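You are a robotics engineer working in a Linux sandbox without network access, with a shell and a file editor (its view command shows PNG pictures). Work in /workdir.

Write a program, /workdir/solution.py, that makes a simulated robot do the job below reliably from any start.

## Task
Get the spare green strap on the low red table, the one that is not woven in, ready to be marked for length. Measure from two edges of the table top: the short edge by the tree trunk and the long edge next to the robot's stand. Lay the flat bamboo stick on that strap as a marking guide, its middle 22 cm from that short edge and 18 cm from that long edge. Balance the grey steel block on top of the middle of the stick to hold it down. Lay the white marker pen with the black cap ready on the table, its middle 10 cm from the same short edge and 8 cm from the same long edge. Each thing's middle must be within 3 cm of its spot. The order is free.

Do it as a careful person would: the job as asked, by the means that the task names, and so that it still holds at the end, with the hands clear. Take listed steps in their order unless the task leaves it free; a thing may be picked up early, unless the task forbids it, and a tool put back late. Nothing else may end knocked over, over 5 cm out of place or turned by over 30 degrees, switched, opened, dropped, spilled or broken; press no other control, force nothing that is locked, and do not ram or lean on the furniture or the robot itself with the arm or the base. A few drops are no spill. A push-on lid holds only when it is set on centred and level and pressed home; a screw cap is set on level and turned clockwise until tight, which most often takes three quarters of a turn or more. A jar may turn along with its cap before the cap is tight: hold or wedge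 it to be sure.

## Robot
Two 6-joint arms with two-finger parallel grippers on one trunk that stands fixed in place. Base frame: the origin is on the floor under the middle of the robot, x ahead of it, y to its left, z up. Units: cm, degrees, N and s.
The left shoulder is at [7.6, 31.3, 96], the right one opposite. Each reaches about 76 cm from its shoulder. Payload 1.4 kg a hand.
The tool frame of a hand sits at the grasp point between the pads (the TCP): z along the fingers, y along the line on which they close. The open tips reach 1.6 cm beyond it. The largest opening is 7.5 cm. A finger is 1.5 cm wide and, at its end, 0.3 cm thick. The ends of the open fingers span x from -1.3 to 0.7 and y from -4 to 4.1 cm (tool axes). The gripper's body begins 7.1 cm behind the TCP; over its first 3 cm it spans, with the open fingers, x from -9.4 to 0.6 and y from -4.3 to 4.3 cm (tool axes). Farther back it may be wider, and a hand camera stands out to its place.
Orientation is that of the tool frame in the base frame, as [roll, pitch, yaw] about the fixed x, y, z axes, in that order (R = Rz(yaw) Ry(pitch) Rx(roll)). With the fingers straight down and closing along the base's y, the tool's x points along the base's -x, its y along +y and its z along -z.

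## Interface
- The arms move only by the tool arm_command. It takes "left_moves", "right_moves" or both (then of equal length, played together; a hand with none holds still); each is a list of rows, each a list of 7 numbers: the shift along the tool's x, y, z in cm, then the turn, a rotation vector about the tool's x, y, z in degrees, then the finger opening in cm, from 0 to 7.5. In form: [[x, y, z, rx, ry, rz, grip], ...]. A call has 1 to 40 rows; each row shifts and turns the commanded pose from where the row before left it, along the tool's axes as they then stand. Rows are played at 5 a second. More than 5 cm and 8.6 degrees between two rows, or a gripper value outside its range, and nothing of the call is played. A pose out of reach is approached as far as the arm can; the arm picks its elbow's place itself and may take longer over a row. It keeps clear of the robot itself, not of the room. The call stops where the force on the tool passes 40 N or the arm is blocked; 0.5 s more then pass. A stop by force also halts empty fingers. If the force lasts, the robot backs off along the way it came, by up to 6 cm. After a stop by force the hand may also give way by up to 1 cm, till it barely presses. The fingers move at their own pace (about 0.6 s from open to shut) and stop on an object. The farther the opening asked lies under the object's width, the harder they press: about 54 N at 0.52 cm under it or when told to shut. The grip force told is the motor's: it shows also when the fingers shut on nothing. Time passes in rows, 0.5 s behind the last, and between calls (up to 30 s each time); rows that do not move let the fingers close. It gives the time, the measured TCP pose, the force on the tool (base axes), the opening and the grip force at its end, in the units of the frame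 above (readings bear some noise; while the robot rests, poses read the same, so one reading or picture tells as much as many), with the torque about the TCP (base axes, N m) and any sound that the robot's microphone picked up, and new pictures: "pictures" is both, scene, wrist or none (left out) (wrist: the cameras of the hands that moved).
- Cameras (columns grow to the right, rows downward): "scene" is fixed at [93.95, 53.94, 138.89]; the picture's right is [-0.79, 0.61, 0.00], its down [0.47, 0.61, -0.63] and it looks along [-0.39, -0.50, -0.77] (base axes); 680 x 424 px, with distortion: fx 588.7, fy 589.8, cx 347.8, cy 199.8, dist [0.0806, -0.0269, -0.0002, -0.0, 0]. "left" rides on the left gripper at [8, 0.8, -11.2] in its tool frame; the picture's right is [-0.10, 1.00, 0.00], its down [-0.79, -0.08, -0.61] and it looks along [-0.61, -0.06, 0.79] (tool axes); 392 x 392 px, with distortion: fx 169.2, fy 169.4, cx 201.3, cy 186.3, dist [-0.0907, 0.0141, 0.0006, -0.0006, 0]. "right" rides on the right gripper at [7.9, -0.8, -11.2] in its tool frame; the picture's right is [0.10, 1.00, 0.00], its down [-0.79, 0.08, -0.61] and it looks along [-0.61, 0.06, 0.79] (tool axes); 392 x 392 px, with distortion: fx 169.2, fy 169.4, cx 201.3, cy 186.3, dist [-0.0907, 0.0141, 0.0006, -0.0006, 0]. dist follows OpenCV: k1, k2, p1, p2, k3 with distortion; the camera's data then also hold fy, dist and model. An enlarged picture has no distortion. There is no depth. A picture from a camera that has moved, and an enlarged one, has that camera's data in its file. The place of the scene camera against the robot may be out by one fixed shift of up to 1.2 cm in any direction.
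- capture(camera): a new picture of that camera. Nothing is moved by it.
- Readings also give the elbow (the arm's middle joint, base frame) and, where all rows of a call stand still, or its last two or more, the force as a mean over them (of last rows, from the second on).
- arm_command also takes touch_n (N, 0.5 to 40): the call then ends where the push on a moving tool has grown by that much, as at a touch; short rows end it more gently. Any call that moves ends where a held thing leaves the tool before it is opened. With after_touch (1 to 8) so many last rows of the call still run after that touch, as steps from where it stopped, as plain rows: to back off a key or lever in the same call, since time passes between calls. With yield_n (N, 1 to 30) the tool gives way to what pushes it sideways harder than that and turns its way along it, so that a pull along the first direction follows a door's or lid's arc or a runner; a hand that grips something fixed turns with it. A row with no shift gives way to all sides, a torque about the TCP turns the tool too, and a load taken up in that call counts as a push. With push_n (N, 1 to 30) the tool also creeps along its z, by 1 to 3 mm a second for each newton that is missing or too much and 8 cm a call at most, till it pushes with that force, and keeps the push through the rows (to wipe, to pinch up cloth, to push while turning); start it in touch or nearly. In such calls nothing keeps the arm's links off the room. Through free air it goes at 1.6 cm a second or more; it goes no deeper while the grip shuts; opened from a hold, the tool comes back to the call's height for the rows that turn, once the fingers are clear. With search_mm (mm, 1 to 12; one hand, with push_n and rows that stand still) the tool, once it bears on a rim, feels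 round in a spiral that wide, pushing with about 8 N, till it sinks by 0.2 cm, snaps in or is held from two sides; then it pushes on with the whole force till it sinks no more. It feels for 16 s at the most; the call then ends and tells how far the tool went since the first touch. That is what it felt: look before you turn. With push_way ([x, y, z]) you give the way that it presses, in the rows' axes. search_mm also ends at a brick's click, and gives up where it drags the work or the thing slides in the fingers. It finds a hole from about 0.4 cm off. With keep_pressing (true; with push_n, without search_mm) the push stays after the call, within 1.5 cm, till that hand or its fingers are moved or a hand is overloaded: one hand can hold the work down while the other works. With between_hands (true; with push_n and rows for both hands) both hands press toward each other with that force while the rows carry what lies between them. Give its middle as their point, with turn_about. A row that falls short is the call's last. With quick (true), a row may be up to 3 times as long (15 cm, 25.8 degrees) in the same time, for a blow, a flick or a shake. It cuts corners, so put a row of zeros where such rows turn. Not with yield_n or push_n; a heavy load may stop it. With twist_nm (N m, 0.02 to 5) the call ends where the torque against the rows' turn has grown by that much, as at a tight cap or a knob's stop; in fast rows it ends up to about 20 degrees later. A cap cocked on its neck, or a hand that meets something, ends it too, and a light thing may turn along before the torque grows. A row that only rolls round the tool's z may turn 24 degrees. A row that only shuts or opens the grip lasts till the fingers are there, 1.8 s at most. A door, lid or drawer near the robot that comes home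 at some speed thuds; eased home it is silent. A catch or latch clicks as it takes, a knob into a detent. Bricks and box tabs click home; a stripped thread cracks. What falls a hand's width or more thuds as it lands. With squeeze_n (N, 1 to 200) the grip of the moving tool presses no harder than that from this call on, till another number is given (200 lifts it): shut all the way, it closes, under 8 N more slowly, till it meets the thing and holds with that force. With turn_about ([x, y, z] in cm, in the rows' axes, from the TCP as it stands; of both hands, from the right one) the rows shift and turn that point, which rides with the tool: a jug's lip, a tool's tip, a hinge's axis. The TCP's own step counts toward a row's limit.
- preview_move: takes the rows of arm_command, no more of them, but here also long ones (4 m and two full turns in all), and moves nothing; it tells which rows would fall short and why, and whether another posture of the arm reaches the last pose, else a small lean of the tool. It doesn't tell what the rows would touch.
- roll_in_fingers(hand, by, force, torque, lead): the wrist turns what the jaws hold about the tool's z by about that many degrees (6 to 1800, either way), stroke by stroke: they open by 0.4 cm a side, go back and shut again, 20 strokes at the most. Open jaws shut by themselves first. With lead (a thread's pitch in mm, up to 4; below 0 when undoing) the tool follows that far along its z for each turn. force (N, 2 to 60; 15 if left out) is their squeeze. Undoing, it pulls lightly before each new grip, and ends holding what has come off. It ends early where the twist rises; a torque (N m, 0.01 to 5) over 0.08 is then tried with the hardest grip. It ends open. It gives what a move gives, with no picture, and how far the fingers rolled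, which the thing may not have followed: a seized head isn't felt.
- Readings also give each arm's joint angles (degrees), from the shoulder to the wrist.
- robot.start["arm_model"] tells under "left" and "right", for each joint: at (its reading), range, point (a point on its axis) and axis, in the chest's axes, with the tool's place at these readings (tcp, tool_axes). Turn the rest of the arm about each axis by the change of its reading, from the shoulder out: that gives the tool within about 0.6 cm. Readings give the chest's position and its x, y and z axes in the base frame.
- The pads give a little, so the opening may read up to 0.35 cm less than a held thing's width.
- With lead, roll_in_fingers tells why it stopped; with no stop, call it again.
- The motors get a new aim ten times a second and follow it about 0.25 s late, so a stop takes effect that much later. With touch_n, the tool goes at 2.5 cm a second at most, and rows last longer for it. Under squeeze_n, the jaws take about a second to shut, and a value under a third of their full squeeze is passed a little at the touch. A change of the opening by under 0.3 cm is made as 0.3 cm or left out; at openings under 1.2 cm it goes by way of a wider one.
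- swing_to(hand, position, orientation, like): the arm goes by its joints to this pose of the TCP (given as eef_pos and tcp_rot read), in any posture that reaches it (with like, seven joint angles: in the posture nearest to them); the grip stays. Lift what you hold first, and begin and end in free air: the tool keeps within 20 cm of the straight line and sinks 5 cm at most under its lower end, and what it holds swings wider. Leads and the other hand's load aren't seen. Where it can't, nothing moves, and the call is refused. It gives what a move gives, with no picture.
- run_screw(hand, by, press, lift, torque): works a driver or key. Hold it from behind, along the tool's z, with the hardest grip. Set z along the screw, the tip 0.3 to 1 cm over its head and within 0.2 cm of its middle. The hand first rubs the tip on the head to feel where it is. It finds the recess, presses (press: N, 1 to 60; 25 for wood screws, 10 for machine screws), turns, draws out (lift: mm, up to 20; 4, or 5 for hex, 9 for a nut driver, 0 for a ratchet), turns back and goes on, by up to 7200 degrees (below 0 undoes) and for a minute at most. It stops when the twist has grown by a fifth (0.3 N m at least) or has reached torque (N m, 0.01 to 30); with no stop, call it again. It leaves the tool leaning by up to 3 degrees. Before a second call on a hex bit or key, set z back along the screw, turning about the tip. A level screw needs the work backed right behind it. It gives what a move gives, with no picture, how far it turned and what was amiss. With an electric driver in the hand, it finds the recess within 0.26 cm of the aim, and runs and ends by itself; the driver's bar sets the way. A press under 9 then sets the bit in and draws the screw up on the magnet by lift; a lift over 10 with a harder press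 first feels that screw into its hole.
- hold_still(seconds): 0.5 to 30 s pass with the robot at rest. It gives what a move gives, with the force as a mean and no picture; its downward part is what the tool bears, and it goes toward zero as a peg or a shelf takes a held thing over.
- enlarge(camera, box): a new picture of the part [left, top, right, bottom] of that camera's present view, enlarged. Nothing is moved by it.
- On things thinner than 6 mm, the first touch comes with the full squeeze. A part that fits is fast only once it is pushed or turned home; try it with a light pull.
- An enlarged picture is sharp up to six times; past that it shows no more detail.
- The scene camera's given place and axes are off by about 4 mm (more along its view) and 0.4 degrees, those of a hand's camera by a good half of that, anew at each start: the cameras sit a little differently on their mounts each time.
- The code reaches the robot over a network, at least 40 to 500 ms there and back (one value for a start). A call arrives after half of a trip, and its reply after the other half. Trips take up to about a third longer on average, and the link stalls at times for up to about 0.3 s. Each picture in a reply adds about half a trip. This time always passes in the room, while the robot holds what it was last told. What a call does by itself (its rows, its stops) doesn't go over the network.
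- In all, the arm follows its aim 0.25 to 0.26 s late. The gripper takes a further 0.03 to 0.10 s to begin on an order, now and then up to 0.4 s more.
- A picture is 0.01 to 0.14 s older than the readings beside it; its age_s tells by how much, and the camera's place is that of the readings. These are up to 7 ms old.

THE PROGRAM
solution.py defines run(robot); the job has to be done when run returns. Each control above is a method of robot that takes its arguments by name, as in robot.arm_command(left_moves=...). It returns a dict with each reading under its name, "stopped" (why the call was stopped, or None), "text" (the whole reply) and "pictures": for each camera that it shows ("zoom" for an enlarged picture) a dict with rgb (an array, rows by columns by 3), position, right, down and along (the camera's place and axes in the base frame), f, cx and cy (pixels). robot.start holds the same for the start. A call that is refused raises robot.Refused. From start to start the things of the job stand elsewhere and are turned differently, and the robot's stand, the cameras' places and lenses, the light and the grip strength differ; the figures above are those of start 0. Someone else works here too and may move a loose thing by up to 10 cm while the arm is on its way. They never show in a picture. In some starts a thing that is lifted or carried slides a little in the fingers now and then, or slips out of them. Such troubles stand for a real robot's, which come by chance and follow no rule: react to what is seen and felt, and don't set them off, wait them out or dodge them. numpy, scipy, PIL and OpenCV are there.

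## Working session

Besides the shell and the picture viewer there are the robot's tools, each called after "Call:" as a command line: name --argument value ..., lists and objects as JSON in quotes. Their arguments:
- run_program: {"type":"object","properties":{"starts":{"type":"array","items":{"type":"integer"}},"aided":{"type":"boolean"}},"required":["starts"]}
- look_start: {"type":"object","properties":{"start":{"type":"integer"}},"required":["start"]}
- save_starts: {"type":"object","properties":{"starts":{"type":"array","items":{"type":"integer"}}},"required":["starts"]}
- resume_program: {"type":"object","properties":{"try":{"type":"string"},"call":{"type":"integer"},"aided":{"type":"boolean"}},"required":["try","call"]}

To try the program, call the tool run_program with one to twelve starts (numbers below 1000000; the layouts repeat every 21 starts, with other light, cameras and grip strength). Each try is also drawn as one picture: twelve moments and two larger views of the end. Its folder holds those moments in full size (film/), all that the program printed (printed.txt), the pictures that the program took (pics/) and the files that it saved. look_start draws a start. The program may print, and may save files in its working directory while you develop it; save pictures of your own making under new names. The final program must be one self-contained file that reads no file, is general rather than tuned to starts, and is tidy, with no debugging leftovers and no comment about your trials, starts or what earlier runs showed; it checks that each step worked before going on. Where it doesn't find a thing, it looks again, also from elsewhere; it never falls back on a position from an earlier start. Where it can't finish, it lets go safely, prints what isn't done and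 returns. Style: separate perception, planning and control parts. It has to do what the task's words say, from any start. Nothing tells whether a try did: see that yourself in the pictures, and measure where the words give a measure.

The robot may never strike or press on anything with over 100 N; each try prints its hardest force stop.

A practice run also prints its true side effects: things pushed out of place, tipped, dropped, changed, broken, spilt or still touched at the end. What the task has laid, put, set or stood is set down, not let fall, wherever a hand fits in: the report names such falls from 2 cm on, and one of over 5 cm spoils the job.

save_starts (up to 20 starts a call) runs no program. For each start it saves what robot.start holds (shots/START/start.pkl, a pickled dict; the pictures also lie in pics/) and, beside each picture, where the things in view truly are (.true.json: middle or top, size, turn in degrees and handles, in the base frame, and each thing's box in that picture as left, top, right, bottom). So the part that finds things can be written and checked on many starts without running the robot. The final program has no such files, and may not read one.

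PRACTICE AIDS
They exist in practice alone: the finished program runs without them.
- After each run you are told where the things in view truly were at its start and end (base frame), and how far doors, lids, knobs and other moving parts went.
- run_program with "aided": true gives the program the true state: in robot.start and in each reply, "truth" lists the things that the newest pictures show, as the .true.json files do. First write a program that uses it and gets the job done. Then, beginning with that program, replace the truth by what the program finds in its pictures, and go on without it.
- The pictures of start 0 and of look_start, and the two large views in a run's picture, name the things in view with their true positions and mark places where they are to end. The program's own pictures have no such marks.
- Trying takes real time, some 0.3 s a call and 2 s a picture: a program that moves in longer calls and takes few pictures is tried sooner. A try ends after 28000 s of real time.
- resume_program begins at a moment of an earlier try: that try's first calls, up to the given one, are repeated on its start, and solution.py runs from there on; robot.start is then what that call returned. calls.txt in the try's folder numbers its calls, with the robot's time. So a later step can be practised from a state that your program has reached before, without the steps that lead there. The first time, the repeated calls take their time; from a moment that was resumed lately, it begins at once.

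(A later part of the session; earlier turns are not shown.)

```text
truly, at the start (base frame, cm): bamboo packing stick middle [63.1, 11.8, 52.3], turned -180.0 degrees; red table top top [60.0, -15.0, 52.0], turned 88.0 degrees; steel weight middle [49.7, -11.8, 53.3], turned 90.0 degrees; marker pen middle [54.1, -38.9, 52.9], turned 90.0 degrees; second long strap on the red table middle [63.7, -25.8, 52.1], its own corners [[39.4, -30.6, 52.1], [88.4, -24.1, 52.3], [83.7, -22.9, 52.1], [55.7, -25.5, 52.1]], 100% lying open; spare strap on the red table middle [54.5, -5.3, 52.1], its own corners [[41.2, -10.7, 52.0], [65.9, -2.4, 52.1], [78.4, 4.6, 52.3], [29.5, -11.7, 52.4]], 100% lying open; low table middle [60.0, -15.0, 26.0], turned 88.0 degrees; fourth long strap on the red table middle [66.1, -21.6, 52.1], its own corners [[42.5, -23.4, 52.1], [89.8, -21.4, 51.9], [89.8, -19.9, 51.9], [42.4, -21.9, 52.1]], 100% lying open; far cross strap on the red table middle [66.8, -28.8, 52.2], its own corners [[68.4, -41.5, 52.0], [67.4, -18.7, 52.2], [64.2, -2.0, 52.2], [65.7, -55.6, 52.7]], 100% lying open; first long strap on the red table middle [67.6, -27.0, 52.1], its own corners [[44.7, -30.3, 52.0], [90.7, -25.3, 51.5], [90.6, -23.8, 51.5], [44.5, -28.8, 52.0]], 100% lying open; third long strap on the red table middle [69.2, -23.4, 52.6], its own corners [[47.4, -25.6, 52.7], [91.2, -23.8, 52.8], [81.5, -22.0, 52.8], [54.3, -23.3, 52.7]], 100% lying open; middle cross strap on the red table middle [69.8, -25.7, 52.1], its own corners [[70.9, -45.3, 52.1], [69.8, -6.1, 52.3], [68.4, -6.1, 52.3], [69.4, -45.3, 52.1]], 100% lying open; near cross strap on the red table middle [73.0, -22.9, 52.3], its own corners [[75.5, -41.7, 52.1], [72.1, -3.3, 52.2], [69.2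, 3.2, 54.1], [74.1, -49.5, 52.9]], 100% lying open
truly, at the end (base frame, cm): bamboo packing stick middle [56.1, -5.3, 52.4], turned -163.0 degrees; red table top top [60.0, -15.0, 52.0], turned 88.0 degrees; steel weight middle [56.7, -5.2, 54.0], turned 18.0 degrees; marker pen middle [47.3, 7.2, 52.9], turned 59.0 degrees; spare strap on the red table middle [54.6, -5.2, 52.1], its own corners [[41.3, -10.6, 52.0], [66.0, -2.4, 52.0], [78.6, 4.5, 52.3], [29.6, -11.5, 52.4]], 100% lying open; second long strap on the red table middle [63.7, -25.8, 52.1], its own corners [[39.4, -30.6, 52.1], [88.4, -24.1, 52.3], [83.7, -22.9, 52.1], [55.7, -25.5, 52.1]], 100% lying open; far cross strap on the red table middle [66.8, -28.8, 52.2], its own corners [[68.4, -41.5, 52.0], [67.4, -18.7, 52.2], [64.3, -2.0, 52.1], [65.7, -55.6, 52.7]], 100% lying open; fourth long strap on the red table middle [66.1, -21.6, 52.1], its own corners [[42.5, -23.4, 52.1], [89.8, -21.4, 51.9], [89.8, -19.9, 51.9], [42.4, -21.9, 52.1]], 100% lying open; first long strap on the red table middle [67.6, -27.0, 52.1], its own corners [[44.7, -30.3, 52.0], [90.7, -25.3, 51.5], [90.6, -23.8, 51.5], [44.5, -28.8, 52.0]], 100% lying open; low table middle [60.0, -15.0, 26.0], turned 88.0 degrees; third long strap on the red table middle [69.2, -23.4, 52.6], its own corners [[47.4, -25.6, 52.7], [91.2, -23.8, 52.8], [81.5, -22.0, 52.8], [54.3, -23.3, 52.7]], 100% lying open; middle cross strap on the red table middle [69.8, -25.7, 52.1], its own corners [[70.9, -45.3, 52.1], [69.8, -6.1, 52.3], [68.4, -6.1, 52.3], [69.4, -45.3, 52.1]], 100% lying open; near cross strap on the red table middle [73.0, -22.9, 52.3], its own corners [[75.5, -41.7, 52.1], [72.1, -3.3, 52.2], [69.2, 3.2, 54.1], [74.1,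 -49.5, 52.9]], 100% lying open
Looking again: the pen is not where it was
Done: the stick lies on the spare strap, the block is balanced on it and the pen lies ready.

start 252: the program ran to its end; ended at 233 s after 144 calls; force stops 0; side effects: none; picture: runs/040_start252/film.png
truly, at the start (base frame, cm): bamboo packing stick middle [64.2, 15.8, 52.3], turned -180.0 degrees; red table top top [55.0, -10.0, 52.0], turned 88.0 degrees; steel weight middle [47.6, 6.3, 53.2], turned 90.0 degrees; marker pen middle [37.4, -30.3, 52.9], turned 90.0 degrees; second long strap on the red table middle [58.7, -20.8, 52.1], its own corners [[34.4, -25.6, 52.0], [83.4, -19.1, 52.3], [78.7, -17.9, 52.1], [50.7, -20.5, 52.1]], 100% lying open; spare strap on the red table middle [49.5, -0.3, 52.1], its own corners [[36.2, -5.7, 52.0], [60.9, 2.6, 52.0], [73.4, 9.6, 52.3], [24.5, -6.7, 52.4]], 100% lying open; fourth long strap on the red table middle [61.1, -16.6, 52.1], its own corners [[37.5, -18.4, 52.1], [84.8, -16.4, 51.9], [84.8, -14.9, 51.9], [37.4, -16.9, 52.1]], 100% lying open; low table middle [55.0, -10.0, 26.0], turned 88.0 degrees; far cross strap on the red table middle [61.8, -23.8, 52.2], its own corners [[63.4, -36.5, 52.0], [62.4, -13.7, 52.2], [59.2, 3.0, 52.2], [60.7, -50.6, 52.7]], 100% lying open; first long strap on the red table middle [62.6, -22.0, 52.1], its own corners [[39.7, -25.3, 52.0], [85.7, -20.3, 51.5], [85.6, -18.8, 51.5], [39.5, -23.8, 52.0]], 100% lying open; third long strap on the red table middle [64.2, -18.4, 52.6], its own corners [[42.4, -20.6, 52.7], [86.2, -18.8, 52.8], [76.5, -17.0, 52.8], [49.3, -18.3, 52.7]], 100% lying open; middle cross strap on the red table middle [64.8, -20.7, 52.1], its own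 corners [[65.9, -40.3, 52.1], [64.8, -1.1, 52.3], [63.4, -1.1, 52.3], [64.4, -40.3, 52.1]], 100% lying open; near cross strap on the red table middle [68.0, -17.9, 52.3], its own corners [[70.5, -36.7, 52.1], [67.1, 1.7, 52.2], [64.2, 8.2, 54.1], [69.1, -44.5, 52.9]], 100% lying open
truly, at the end (base frame, cm): bamboo packing stick middle [51.9, 0.3, 52.4], turned -162.0 degrees; red table top top [55.0, -10.0, 52.0], turned 88.0 degrees; steel weight middle [52.3, 0.4, 54.0], turned 16.0 degrees; marker pen middle [42.2, 12.3, 52.9], turned -121.0 degrees; spare strap on the red table middle [49.7, -0.1, 52.1], its own corners [[36.4, -5.6, 52.0], [61.1, 2.7, 52.0], [73.6, 9.7, 52.3], [24.6, -6.4, 52.4]], 100% lying open; second long strap on the red table middle [58.7, -20.8, 52.1], its own corners [[34.4, -25.6, 52.1], [83.4, -19.1, 52.3], [78.7, -17.9, 52.1], [50.7, -20.5, 52.1]], 100% lying open; far cross strap on the red table middle [61.8, -23.8, 52.2], its own corners [[63.4, -36.5, 52.0], [62.4, -13.7, 52.2], [59.2, 3.0, 52.1], [60.7, -50.6, 52.7]], 100% lying open; fourth long strap on the red table middle [61.1, -16.6, 52.1], its own corners [[37.5, -18.4, 52.1], [84.8, -16.4, 51.9], [84.8, -14.9, 51.9], [37.4, -16.9, 52.1]], 100% lying open; first long strap on the red table middle [62.6, -22.0, 52.1], its own corners [[39.7, -25.3, 52.0], [85.7, -20.3, 51.5], [85.6, -18.8, 51.5], [39.5, -23.8, 52.0]], 100% lying open; low table middle [55.0, -10.0, 26.0], turned 88.0 degrees; third long strap on the red table middle [64.2, -18.4, 52.6], its own corners [[42.4, -20.6, 52.7], [86.2, -18.8, 52.8], [76.5, -17.0, 52.8], [49.3, -18.3, 52.7]], 100% lying open; middle cross strap on the red table middle [64.8, -20.7, 52.1], its own corners [[65.9, -40.3, 52.1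], [64.8, -1.1, 52.3], [63.4, -1.1, 52.3], [64.4, -40.3, 52.1]], 100% lying open; near cross strap on the red table middle [68.0, -17.9, 52.3], its own corners [[70.5, -36.7, 52.1], [67.1, 1.7, 52.2], [64.2, 8.2, 54.1], [69.1, -44.5, 52.9]], 100% lying open
Done: the stick lies on the spare strap, the block is balanced on it and the pen lies ready.

start 253: the program ran to its end; ended at 346 s after 170 calls; force stops 0; side effects: none; picture: runs/040_start253/film.png
truly, at the start (base frame, cm): bamboo packing stick middle [65.9, 11.4, 52.3], turned 180.0 degrees; red table top top [55.0, -15.0, 52.0], turned 88.0 degrees; steel weight middle [50.0, 0.8, 53.3], turned 90.0 degrees; marker pen middle [37.0, -33.9, 52.9], turned 90.0 degrees; second long strap on the red table middle [58.7, -25.8, 52.1], its own corners [[34.4, -30.6, 52.0], [83.4, -24.1, 52.3], [78.7, -22.9, 52.1], [50.7, -25.5, 52.1]], 100% lying open; fourth long strap on the red table middle [61.1, -21.6, 52.1], its own corners [[37.5, -23.4, 52.1], [84.8, -21.4, 51.9], [84.8, -19.9, 51.9], [37.4, -21.9, 52.1]], 100% lying open; far cross strap on the red table middle [61.8, -28.8, 52.2], its own corners [[63.4, -41.5, 52.0], [62.4, -18.7, 52.2], [59.2, -2.0, 52.2], [60.7, -55.6, 52.7]], 100% lying open; low table middle [55.0, -15.0, 26.0], turned 88.0 degrees; first long strap on the red table middle [62.6, -27.0, 52.1], its own corners [[39.7, -30.3, 52.0], [85.7, -25.3, 51.5], [85.6, -23.8, 51.5], [39.5, -28.8, 52.0]], 100% lying open; spare strap on the red table middle [49.5, -5.3, 52.1], its own corners [[36.2, -10.7, 52.0], [60.9, -2.4, 52.1], [73.4, 4.6, 52.3], [24.5, -11.7, 52.4]], 100% lying open; third long strap on the red table middle [64.2, -23.4, 52.6], its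 own corners [[42.4, -25.6, 52.7], [86.2, -23.8, 52.8], [76.5, -22.0, 52.8], [49.3, -23.3, 52.7]], 100% lying open; middle cross strap on the red table middle [64.8, -25.7, 52.1], its own corners [[65.9, -45.3, 52.1], [64.8, -6.1, 52.3], [63.4, -6.1, 52.3], [64.4, -45.3, 52.1]], 100% lying open; near cross strap on the red table middle [68.0, -22.9, 52.3], its own corners [[70.5, -41.7, 52.1], [67.1, -3.3, 52.2], [64.2, 3.2, 54.1], [69.1, -49.5, 52.9]], 100% lying open
truly, at the end (base frame, cm): bamboo packing stick middle [51.5, -4.9, 52.4], turned -161.0 degrees; red table top top [55.0, -15.0, 52.0], turned 88.0 degrees; steel weight middle [51.5, -4.9, 54.0], turned 18.0 degrees; marker pen middle [42.1, 7.3, 52.9], turned -122.0 degrees; spare strap on the red table middle [49.8, -5.1, 52.1], its own corners [[36.5, -10.5, 52.0], [61.2, -2.3, 52.0], [73.8, 4.6, 52.3], [24.7, -11.3, 52.4]], 100% lying open; second long strap on the red table middle [58.7, -25.8, 52.1], its own corners [[34.4, -30.5, 52.1], [83.4, -24.1, 52.3], [78.7, -22.9, 52.1], [50.7, -25.5, 52.1]], 100% lying open; far cross strap on the red table middle [61.8, -28.8, 52.2], its own corners [[63.3, -41.4, 52.0], [62.5, -18.6, 52.2], [59.4, -2.0, 52.1], [60.6, -55.5, 52.7]], 100% lying open; fourth long strap on the red table middle [61.1, -21.5, 52.1], its own corners [[37.5, -23.4, 52.1], [84.8, -21.4, 51.9], [84.8, -19.9, 51.9], [37.5, -21.9, 52.1]], 100% lying open; first long strap on the red table middle [62.6, -26.9, 52.1], its own corners [[39.7, -30.2, 52.0], [85.7, -25.3, 51.5], [85.6, -23.8, 51.5], [39.5, -28.7, 52.0]], 100% lying open; low table middle [55.0, -15.0, 26.0], turned 88.0 degrees; third long strap on the red table middle [64.2, -23.3, 52.6], its own corners [[42.4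, -25.5, 52.7], [86.2, -23.8, 52.8], [76.5, -22.0, 52.8], [49.3, -23.3, 52.7]], 100% lying open; middle cross strap on the red table middle [64.8, -25.7, 52.1], its own corners [[65.8, -45.3, 52.1], [64.9, -6.0, 52.3], [63.4, -6.1, 52.3], [64.3, -45.3, 52.1]], 100% lying open; near cross strap on the red table middle [68.0, -22.9, 52.3], its own corners [[70.4, -41.6, 52.1], [67.1, -3.3, 52.2], [64.3, 3.2, 54.1], [69.1, -49.5, 52.9]], 100% lying open
Done: the stick lies on the spare strap, the block is balanced on it and the pen lies ready.

start 254: the program ran to its end; ended at 252 s after 138 calls; force stops 0; side effects: none; picture: runs/040_start254/film.png
truly, at the start (base frame, cm): bamboo packing stick middle [53.2, 9.2, 52.3], turned -180.0 degrees; red table top top [55.0, -15.0, 52.0], turned 88.0 degrees; steel weight middle [39.6, 11.3, 53.2], turned 90.0 degrees; marker pen middle [42.4, -32.9, 53.0], turned 90.0 degrees; second long strap on the red table middle [58.7, -25.8, 52.1], its own corners [[34.4, -30.6, 52.2], [83.4, -24.1, 52.3], [78.7, -22.9, 52.1], [50.7, -25.5, 52.1]], 100% lying open; fourth long strap on the red table middle [61.1, -21.6, 52.1], its own corners [[37.5, -23.4, 52.1], [84.8, -21.4, 51.9], [84.8, -19.9, 51.9], [37.4, -21.9, 52.1]], 100% lying open; far cross strap on the red table middle [61.8, -28.8, 52.2], its own corners [[63.4, -41.5, 52.0], [62.4, -18.7, 52.2], [59.2, -2.0, 52.2], [60.7, -55.6, 52.7]], 100% lying open; first long strap on the red table middle [62.6, -27.0, 52.1], its own corners [[39.7, -30.3, 52.0], [85.7, -25.3, 51.5], [85.6, -23.8, 51.5], [39.5, -28.8, 52.0]], 100% lying open; third long strap on the red table middle [64.2, -23.4, 52.6], its own corners [[42.4, -25.6, 52.7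], [86.2, -23.8, 52.8], [76.5, -22.0, 52.8], [49.3, -23.3, 52.6]], 100% lying open; middle cross strap on the red table middle [64.8, -25.7, 52.1], its own corners [[65.9, -45.3, 52.1], [64.8, -6.1, 52.3], [63.4, -6.1, 52.3], [64.4, -45.3, 52.1]], 100% lying open; low table middle [55.0, -15.0, 26.0], turned 88.0 degrees; spare strap on the red table middle [49.5, -5.3, 52.1], its own corners [[36.2, -10.7, 52.0], [60.9, -2.4, 52.0], [73.4, 4.6, 52.3], [24.5, -11.7, 52.4]], 100% lying open; near cross strap on the red table middle [68.0, -22.9, 52.3], its own corners [[70.5, -41.7, 52.1], [67.1, -3.3, 52.2], [64.2, 3.2, 54.1], [69.1, -49.5, 52.9]], 100% lying open
truly, at the end (base frame, cm): bamboo packing stick middle [52.0, -4.9, 52.4], turned -161.0 degrees; red table top top [55.0, -15.0, 52.0], turned 88.0 degrees; steel weight middle [52.2, -4.8, 54.0], turned 19.0 degrees; marker pen middle [41.9, 6.8, 52.9], turned 58.0 degrees; spare strap on the red table middle [49.6, -5.2, 52.1], its own corners [[36.3, -10.6, 52.0], [61.0, -2.4, 52.0], [73.6, 4.6, 52.3], [24.5, -11.6, 52.4]], 100% lying open; second long strap on the red table middle [58.7, -25.8, 52.1], its own corners [[34.4, -30.6, 52.1], [83.3, -24.1, 52.3], [78.7, -22.9, 52.1], [50.7, -25.5, 52.1]], 100% lying open; far cross strap on the red table middle [61.8, -28.8, 52.2], its own corners [[63.4, -41.5, 52.0], [62.4, -18.7, 52.2], [59.3, -2.0, 52.1], [60.6, -55.6, 52.7]], 100% lying open; fourth long strap on the red table middle [61.1, -21.6, 52.1], its own corners [[37.5, -23.4, 52.1], [84.8, -21.4, 51.9], [84.8, -19.9, 51.9], [37.4, -21.9, 52.1]], 100% lying open; first long strap on the red table middle [62.6, -26.9, 52.1], its own corners [[39.7, -30.3, 52.0], [85.7, -25.3, 51.5], [85.6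, -23.8, 51.5], [39.5, -28.8, 52.0]], 100% lying open; third long strap on the red table middle [64.2, -23.4, 52.6], its own corners [[42.4, -25.5, 52.7], [86.2, -23.8, 52.8], [76.5, -22.0, 52.8], [49.3, -23.3, 52.7]], 100% lying open; low table middle [55.0, -15.0, 26.0], turned 88.0 degrees; middle cross strap on the red table middle [64.8, -25.7, 52.1], its own corners [[65.9, -45.3, 52.1], [64.9, -6.0, 52.3], [63.4, -6.1, 52.3], [64.4, -45.3, 52.1]], 100% lying open; near cross strap on the red table middle [68.0, -22.9, 52.3], its own corners [[70.5, -41.7, 52.1], [67.1, -3.3, 52.2], [64.3, 3.2, 54.1], [69.1, -49.5, 52.9]], 100% lying open
Done: the stick lies on the spare strap, the block is balanced on it and the pen lies ready.

start 255: the program ran to its end; ended at 279 s after 138 calls; force stops 0; side effects: none; picture: runs/040_start255/film.png
truly, at the start (base frame, cm): bamboo packing stick middle [49.3, 4.1, 52.3], turned 180.0 degrees; red table top top [60.0, -20.0, 52.0], turned 88.0 degrees; steel weight middle [45.9, -10.6, 53.3], turned 90.0 degrees; marker pen middle [40.5, -31.1, 52.9], turned 90.0 degrees; second long strap on the red table middle [63.7, -30.8, 52.1], its own corners [[39.4, -35.6, 52.0], [88.4, -29.1, 52.3], [83.7, -27.9, 52.1], [55.7, -30.5, 52.1]], 100% lying open; spare strap on the red table middle [54.5, -10.3, 52.1], its own corners [[41.2, -15.7, 52.1], [65.9, -7.4, 52.1], [78.4, -0.4, 52.3], [29.5, -16.7, 52.5]], 100% lying open; low table middle [60.0, -20.0, 26.0], turned 88.0 degrees; fourth long strap on the red table middle [66.1, -26.6, 52.1], its own corners [[42.5, -28.4, 52.1], [89.8, -26.4, 51.9], [89.8, -24.9, 51.9], [42.4, -26.9, 52.1]], 100% lying open; far cross strap on the red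 table middle [66.8, -33.8, 52.2], its own corners [[68.4, -46.5, 52.0], [67.4, -23.7, 52.2], [64.2, -7.0, 52.2], [65.7, -60.6, 52.7]], 100% lying open; first long strap on the red table middle [67.6, -32.0, 52.1], its own corners [[44.7, -35.3, 52.0], [90.7, -30.3, 51.5], [90.6, -28.8, 51.5], [44.5, -33.8, 52.0]], 100% lying open; third long strap on the red table middle [69.2, -28.4, 52.6], its own corners [[47.4, -30.6, 52.7], [91.2, -28.8, 52.8], [81.5, -27.0, 52.8], [54.3, -28.3, 52.7]], 100% lying open; middle cross strap on the red table middle [69.8, -30.7, 52.1], its own corners [[70.9, -50.3, 52.1], [69.8, -11.1, 52.3], [68.4, -11.1, 52.3], [69.4, -50.3, 52.1]], 100% lying open; near cross strap on the red table middle [73.0, -27.9, 52.3], its own corners [[75.5, -46.7, 52.1], [72.1, -8.3, 52.2], [69.2, -1.8, 54.1], [74.1, -54.5, 52.9]], 100% lying open
truly, at the end (base frame, cm): bamboo packing stick middle [56.7, -10.4, 52.4], turned -161.0 degrees; red table top top [60.0, -20.0, 52.0], turned 88.0 degrees; steel weight middle [56.7, -10.2, 54.0], turned 19.0 degrees; marker pen middle [47.0, 2.1, 52.9], turned 58.0 degrees; spare strap on the red table middle [54.6, -10.3, 52.1], its own corners [[41.3, -15.7, 52.0], [66.0, -7.4, 52.0], [78.6, -0.4, 52.3], [29.6, -16.6, 52.4]], 100% lying open; second long strap on the red table middle [63.7, -30.8, 52.1], its own corners [[39.4, -35.6, 52.1], [88.4, -29.1, 52.3], [83.7, -27.9, 52.1], [55.7, -30.5, 52.1]], 100% lying open; fourth long strap on the red table middle [66.1, -26.6, 52.1], its own corners [[42.5, -28.4, 52.1], [89.8, -26.4, 51.9], [89.8, -24.9, 51.9], [42.5, -26.9, 52.1]], 100% lying open; far cross strap on the red table middle [66.8, -33.8, 52.2], its own corners [[68.4, -46.5, 52.0],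 [67.4, -23.7, 52.2], [64.3, -7.0, 52.1], [65.7, -60.6, 52.7]], 100% lying open; first long strap on the red table middle [67.6, -32.0, 52.1], its own corners [[44.7, -35.3, 52.0], [90.7, -30.3, 51.5], [90.6, -28.8, 51.5], [44.5, -33.8, 52.0]], 100% lying open; low table middle [60.0, -20.0, 26.0], turned 88.0 degrees; third long strap on the red table middle [69.2, -28.4, 52.6], its own corners [[47.4, -30.6, 52.7], [91.2, -28.8, 52.8], [81.5, -27.0, 52.8], [54.3, -28.3, 52.6]], 100% lying open; middle cross strap on the red table middle [69.8, -30.7, 52.1], its own corners [[70.9, -50.3, 52.1], [69.9, -11.0, 52.3], [68.4, -11.1, 52.3], [69.4, -50.3, 52.1]], 100% lying open; near cross strap on the red table middle [73.0, -27.9, 52.3], its own corners [[75.5, -46.7, 52.1], [72.1, -8.3, 52.2], [69.3, -1.8, 54.1], [74.1, -54.5, 52.9]], 100% lying open
Done: the stick lies on the spare strap, the block is balanced on it and the pen lies ready.
```

View /workdir/runs/040_start248/film.png

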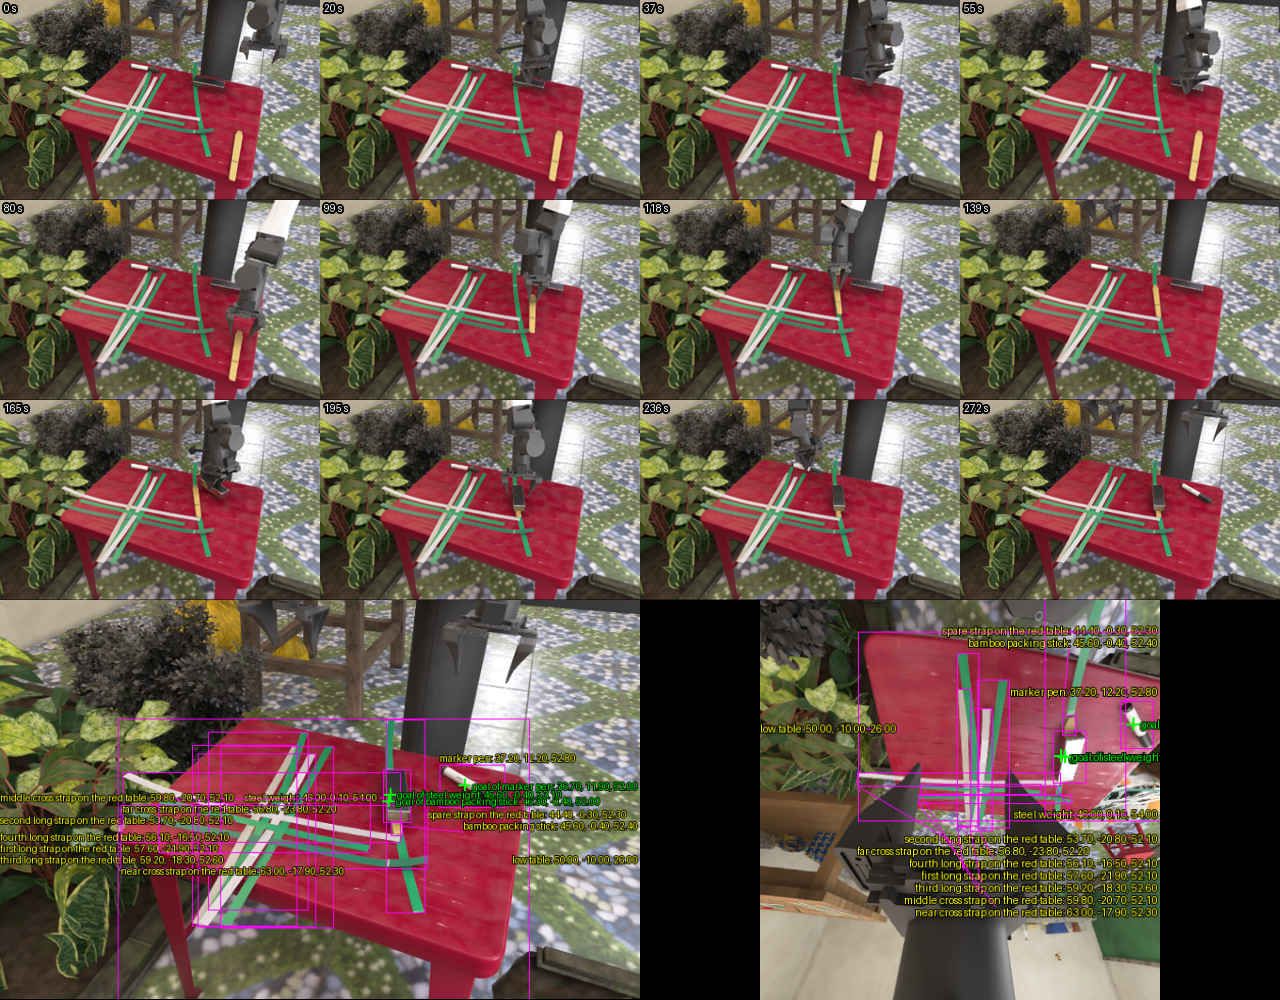

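```bash
cd /workdir; ls runs/040_start248; cat > dev/res040.txt <<'E'
245 60 -10 56.9 0.1 56.9 0.0 47.1 12.6
246 55 -20 51.5 -9.9 51.6 -9.8 41.8 1.5
247 50 -15 46.9 -5.3 47.0 -5.0 37.1 7.1
248 50 -10 45.6 -0.4 46.0 0.1 37.2 12.2
249 55 -15 52.2 -4.9 52.3 -4.9 42.0 7.0
250 50 -20 46.6 -10.3 46.4 -10.3 36.6 1.9
251 60 -15 56.1 -5.3 56.7 -5.2 47.3 7.2
252 55 -10 51.9 0.3 52.3 0.4 42.2 12.3
253 55 -15 51.5 -4.9 51.5 -4.9 42.1 7.3
254 55 -15 52.0 -4.9 52.2 -4.8 41.9 6.8
255 60 -20 56.7 -10.4 56.7 -10.2 47.0 2.1
E
cat > dev/offs.py <<'E'
import numpy as np,sys
for l in open(sys.argv[1]):
    v=list(map(float,l.split())); c=np.array(v[1:3])
    a=np.radians(88); along=np.array([np.cos(a),np.sin(a)]); across=np.array([np.sin(a),-np.cos(a)])
    g=lambda s,lg: c+along*(31.5-s)+across*(lg-22)
    s,b,p=np.array(v[3:5]),np.array(v[5:7]),np.array(v[7:9])
    print(int(v[0]),'stick %.1f block-spot %.1f block-stick %.1f pen %.1f'%(np.linalg.norm(s-g(22,18)),np.linalg.norm(b-g(22,18)),np.linalg.norm(b-s),np.linalg.norm(p-g(10,8))))
E
python dev/offs.py dev/res040.txt
```

```text
calls.txt
film
film.png
pics
printed.txt
solution.py
245 stick 0.7 block-spot 0.7 block-stick 0.1 pen 0.7
246 stick 0.5 block-spot 0.6 block-stick 0.1 pen 0.5
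247 stick 0.6 block-spot 0.8 block-stick 0.3 pen 0.4
248 stick 0.7 block-spot 0.6 block-stick 0.6 pen 0.5
249 stick 1.0 block-spot 1.1 block-stick 0.1 pen 0.2
250 stick 0.3 block-spot 0.1 block-stick 0.2 pen 0.2
251 stick 0.2 block-spot 0.4 block-stick 0.6 pen 0.6
252 stick 0.9 block-spot 1.2 block-stick 0.4 pen 0.5
253 stick 0.5 block-spot 0.5 block-stick 0.0 pen 0.5
254 stick 0.8 block-spot 1.0 block-stick 0.2 pen 0.2
255 stick 0.4 block-spot 0.4 block-stick 0.2 pen 0.3
```

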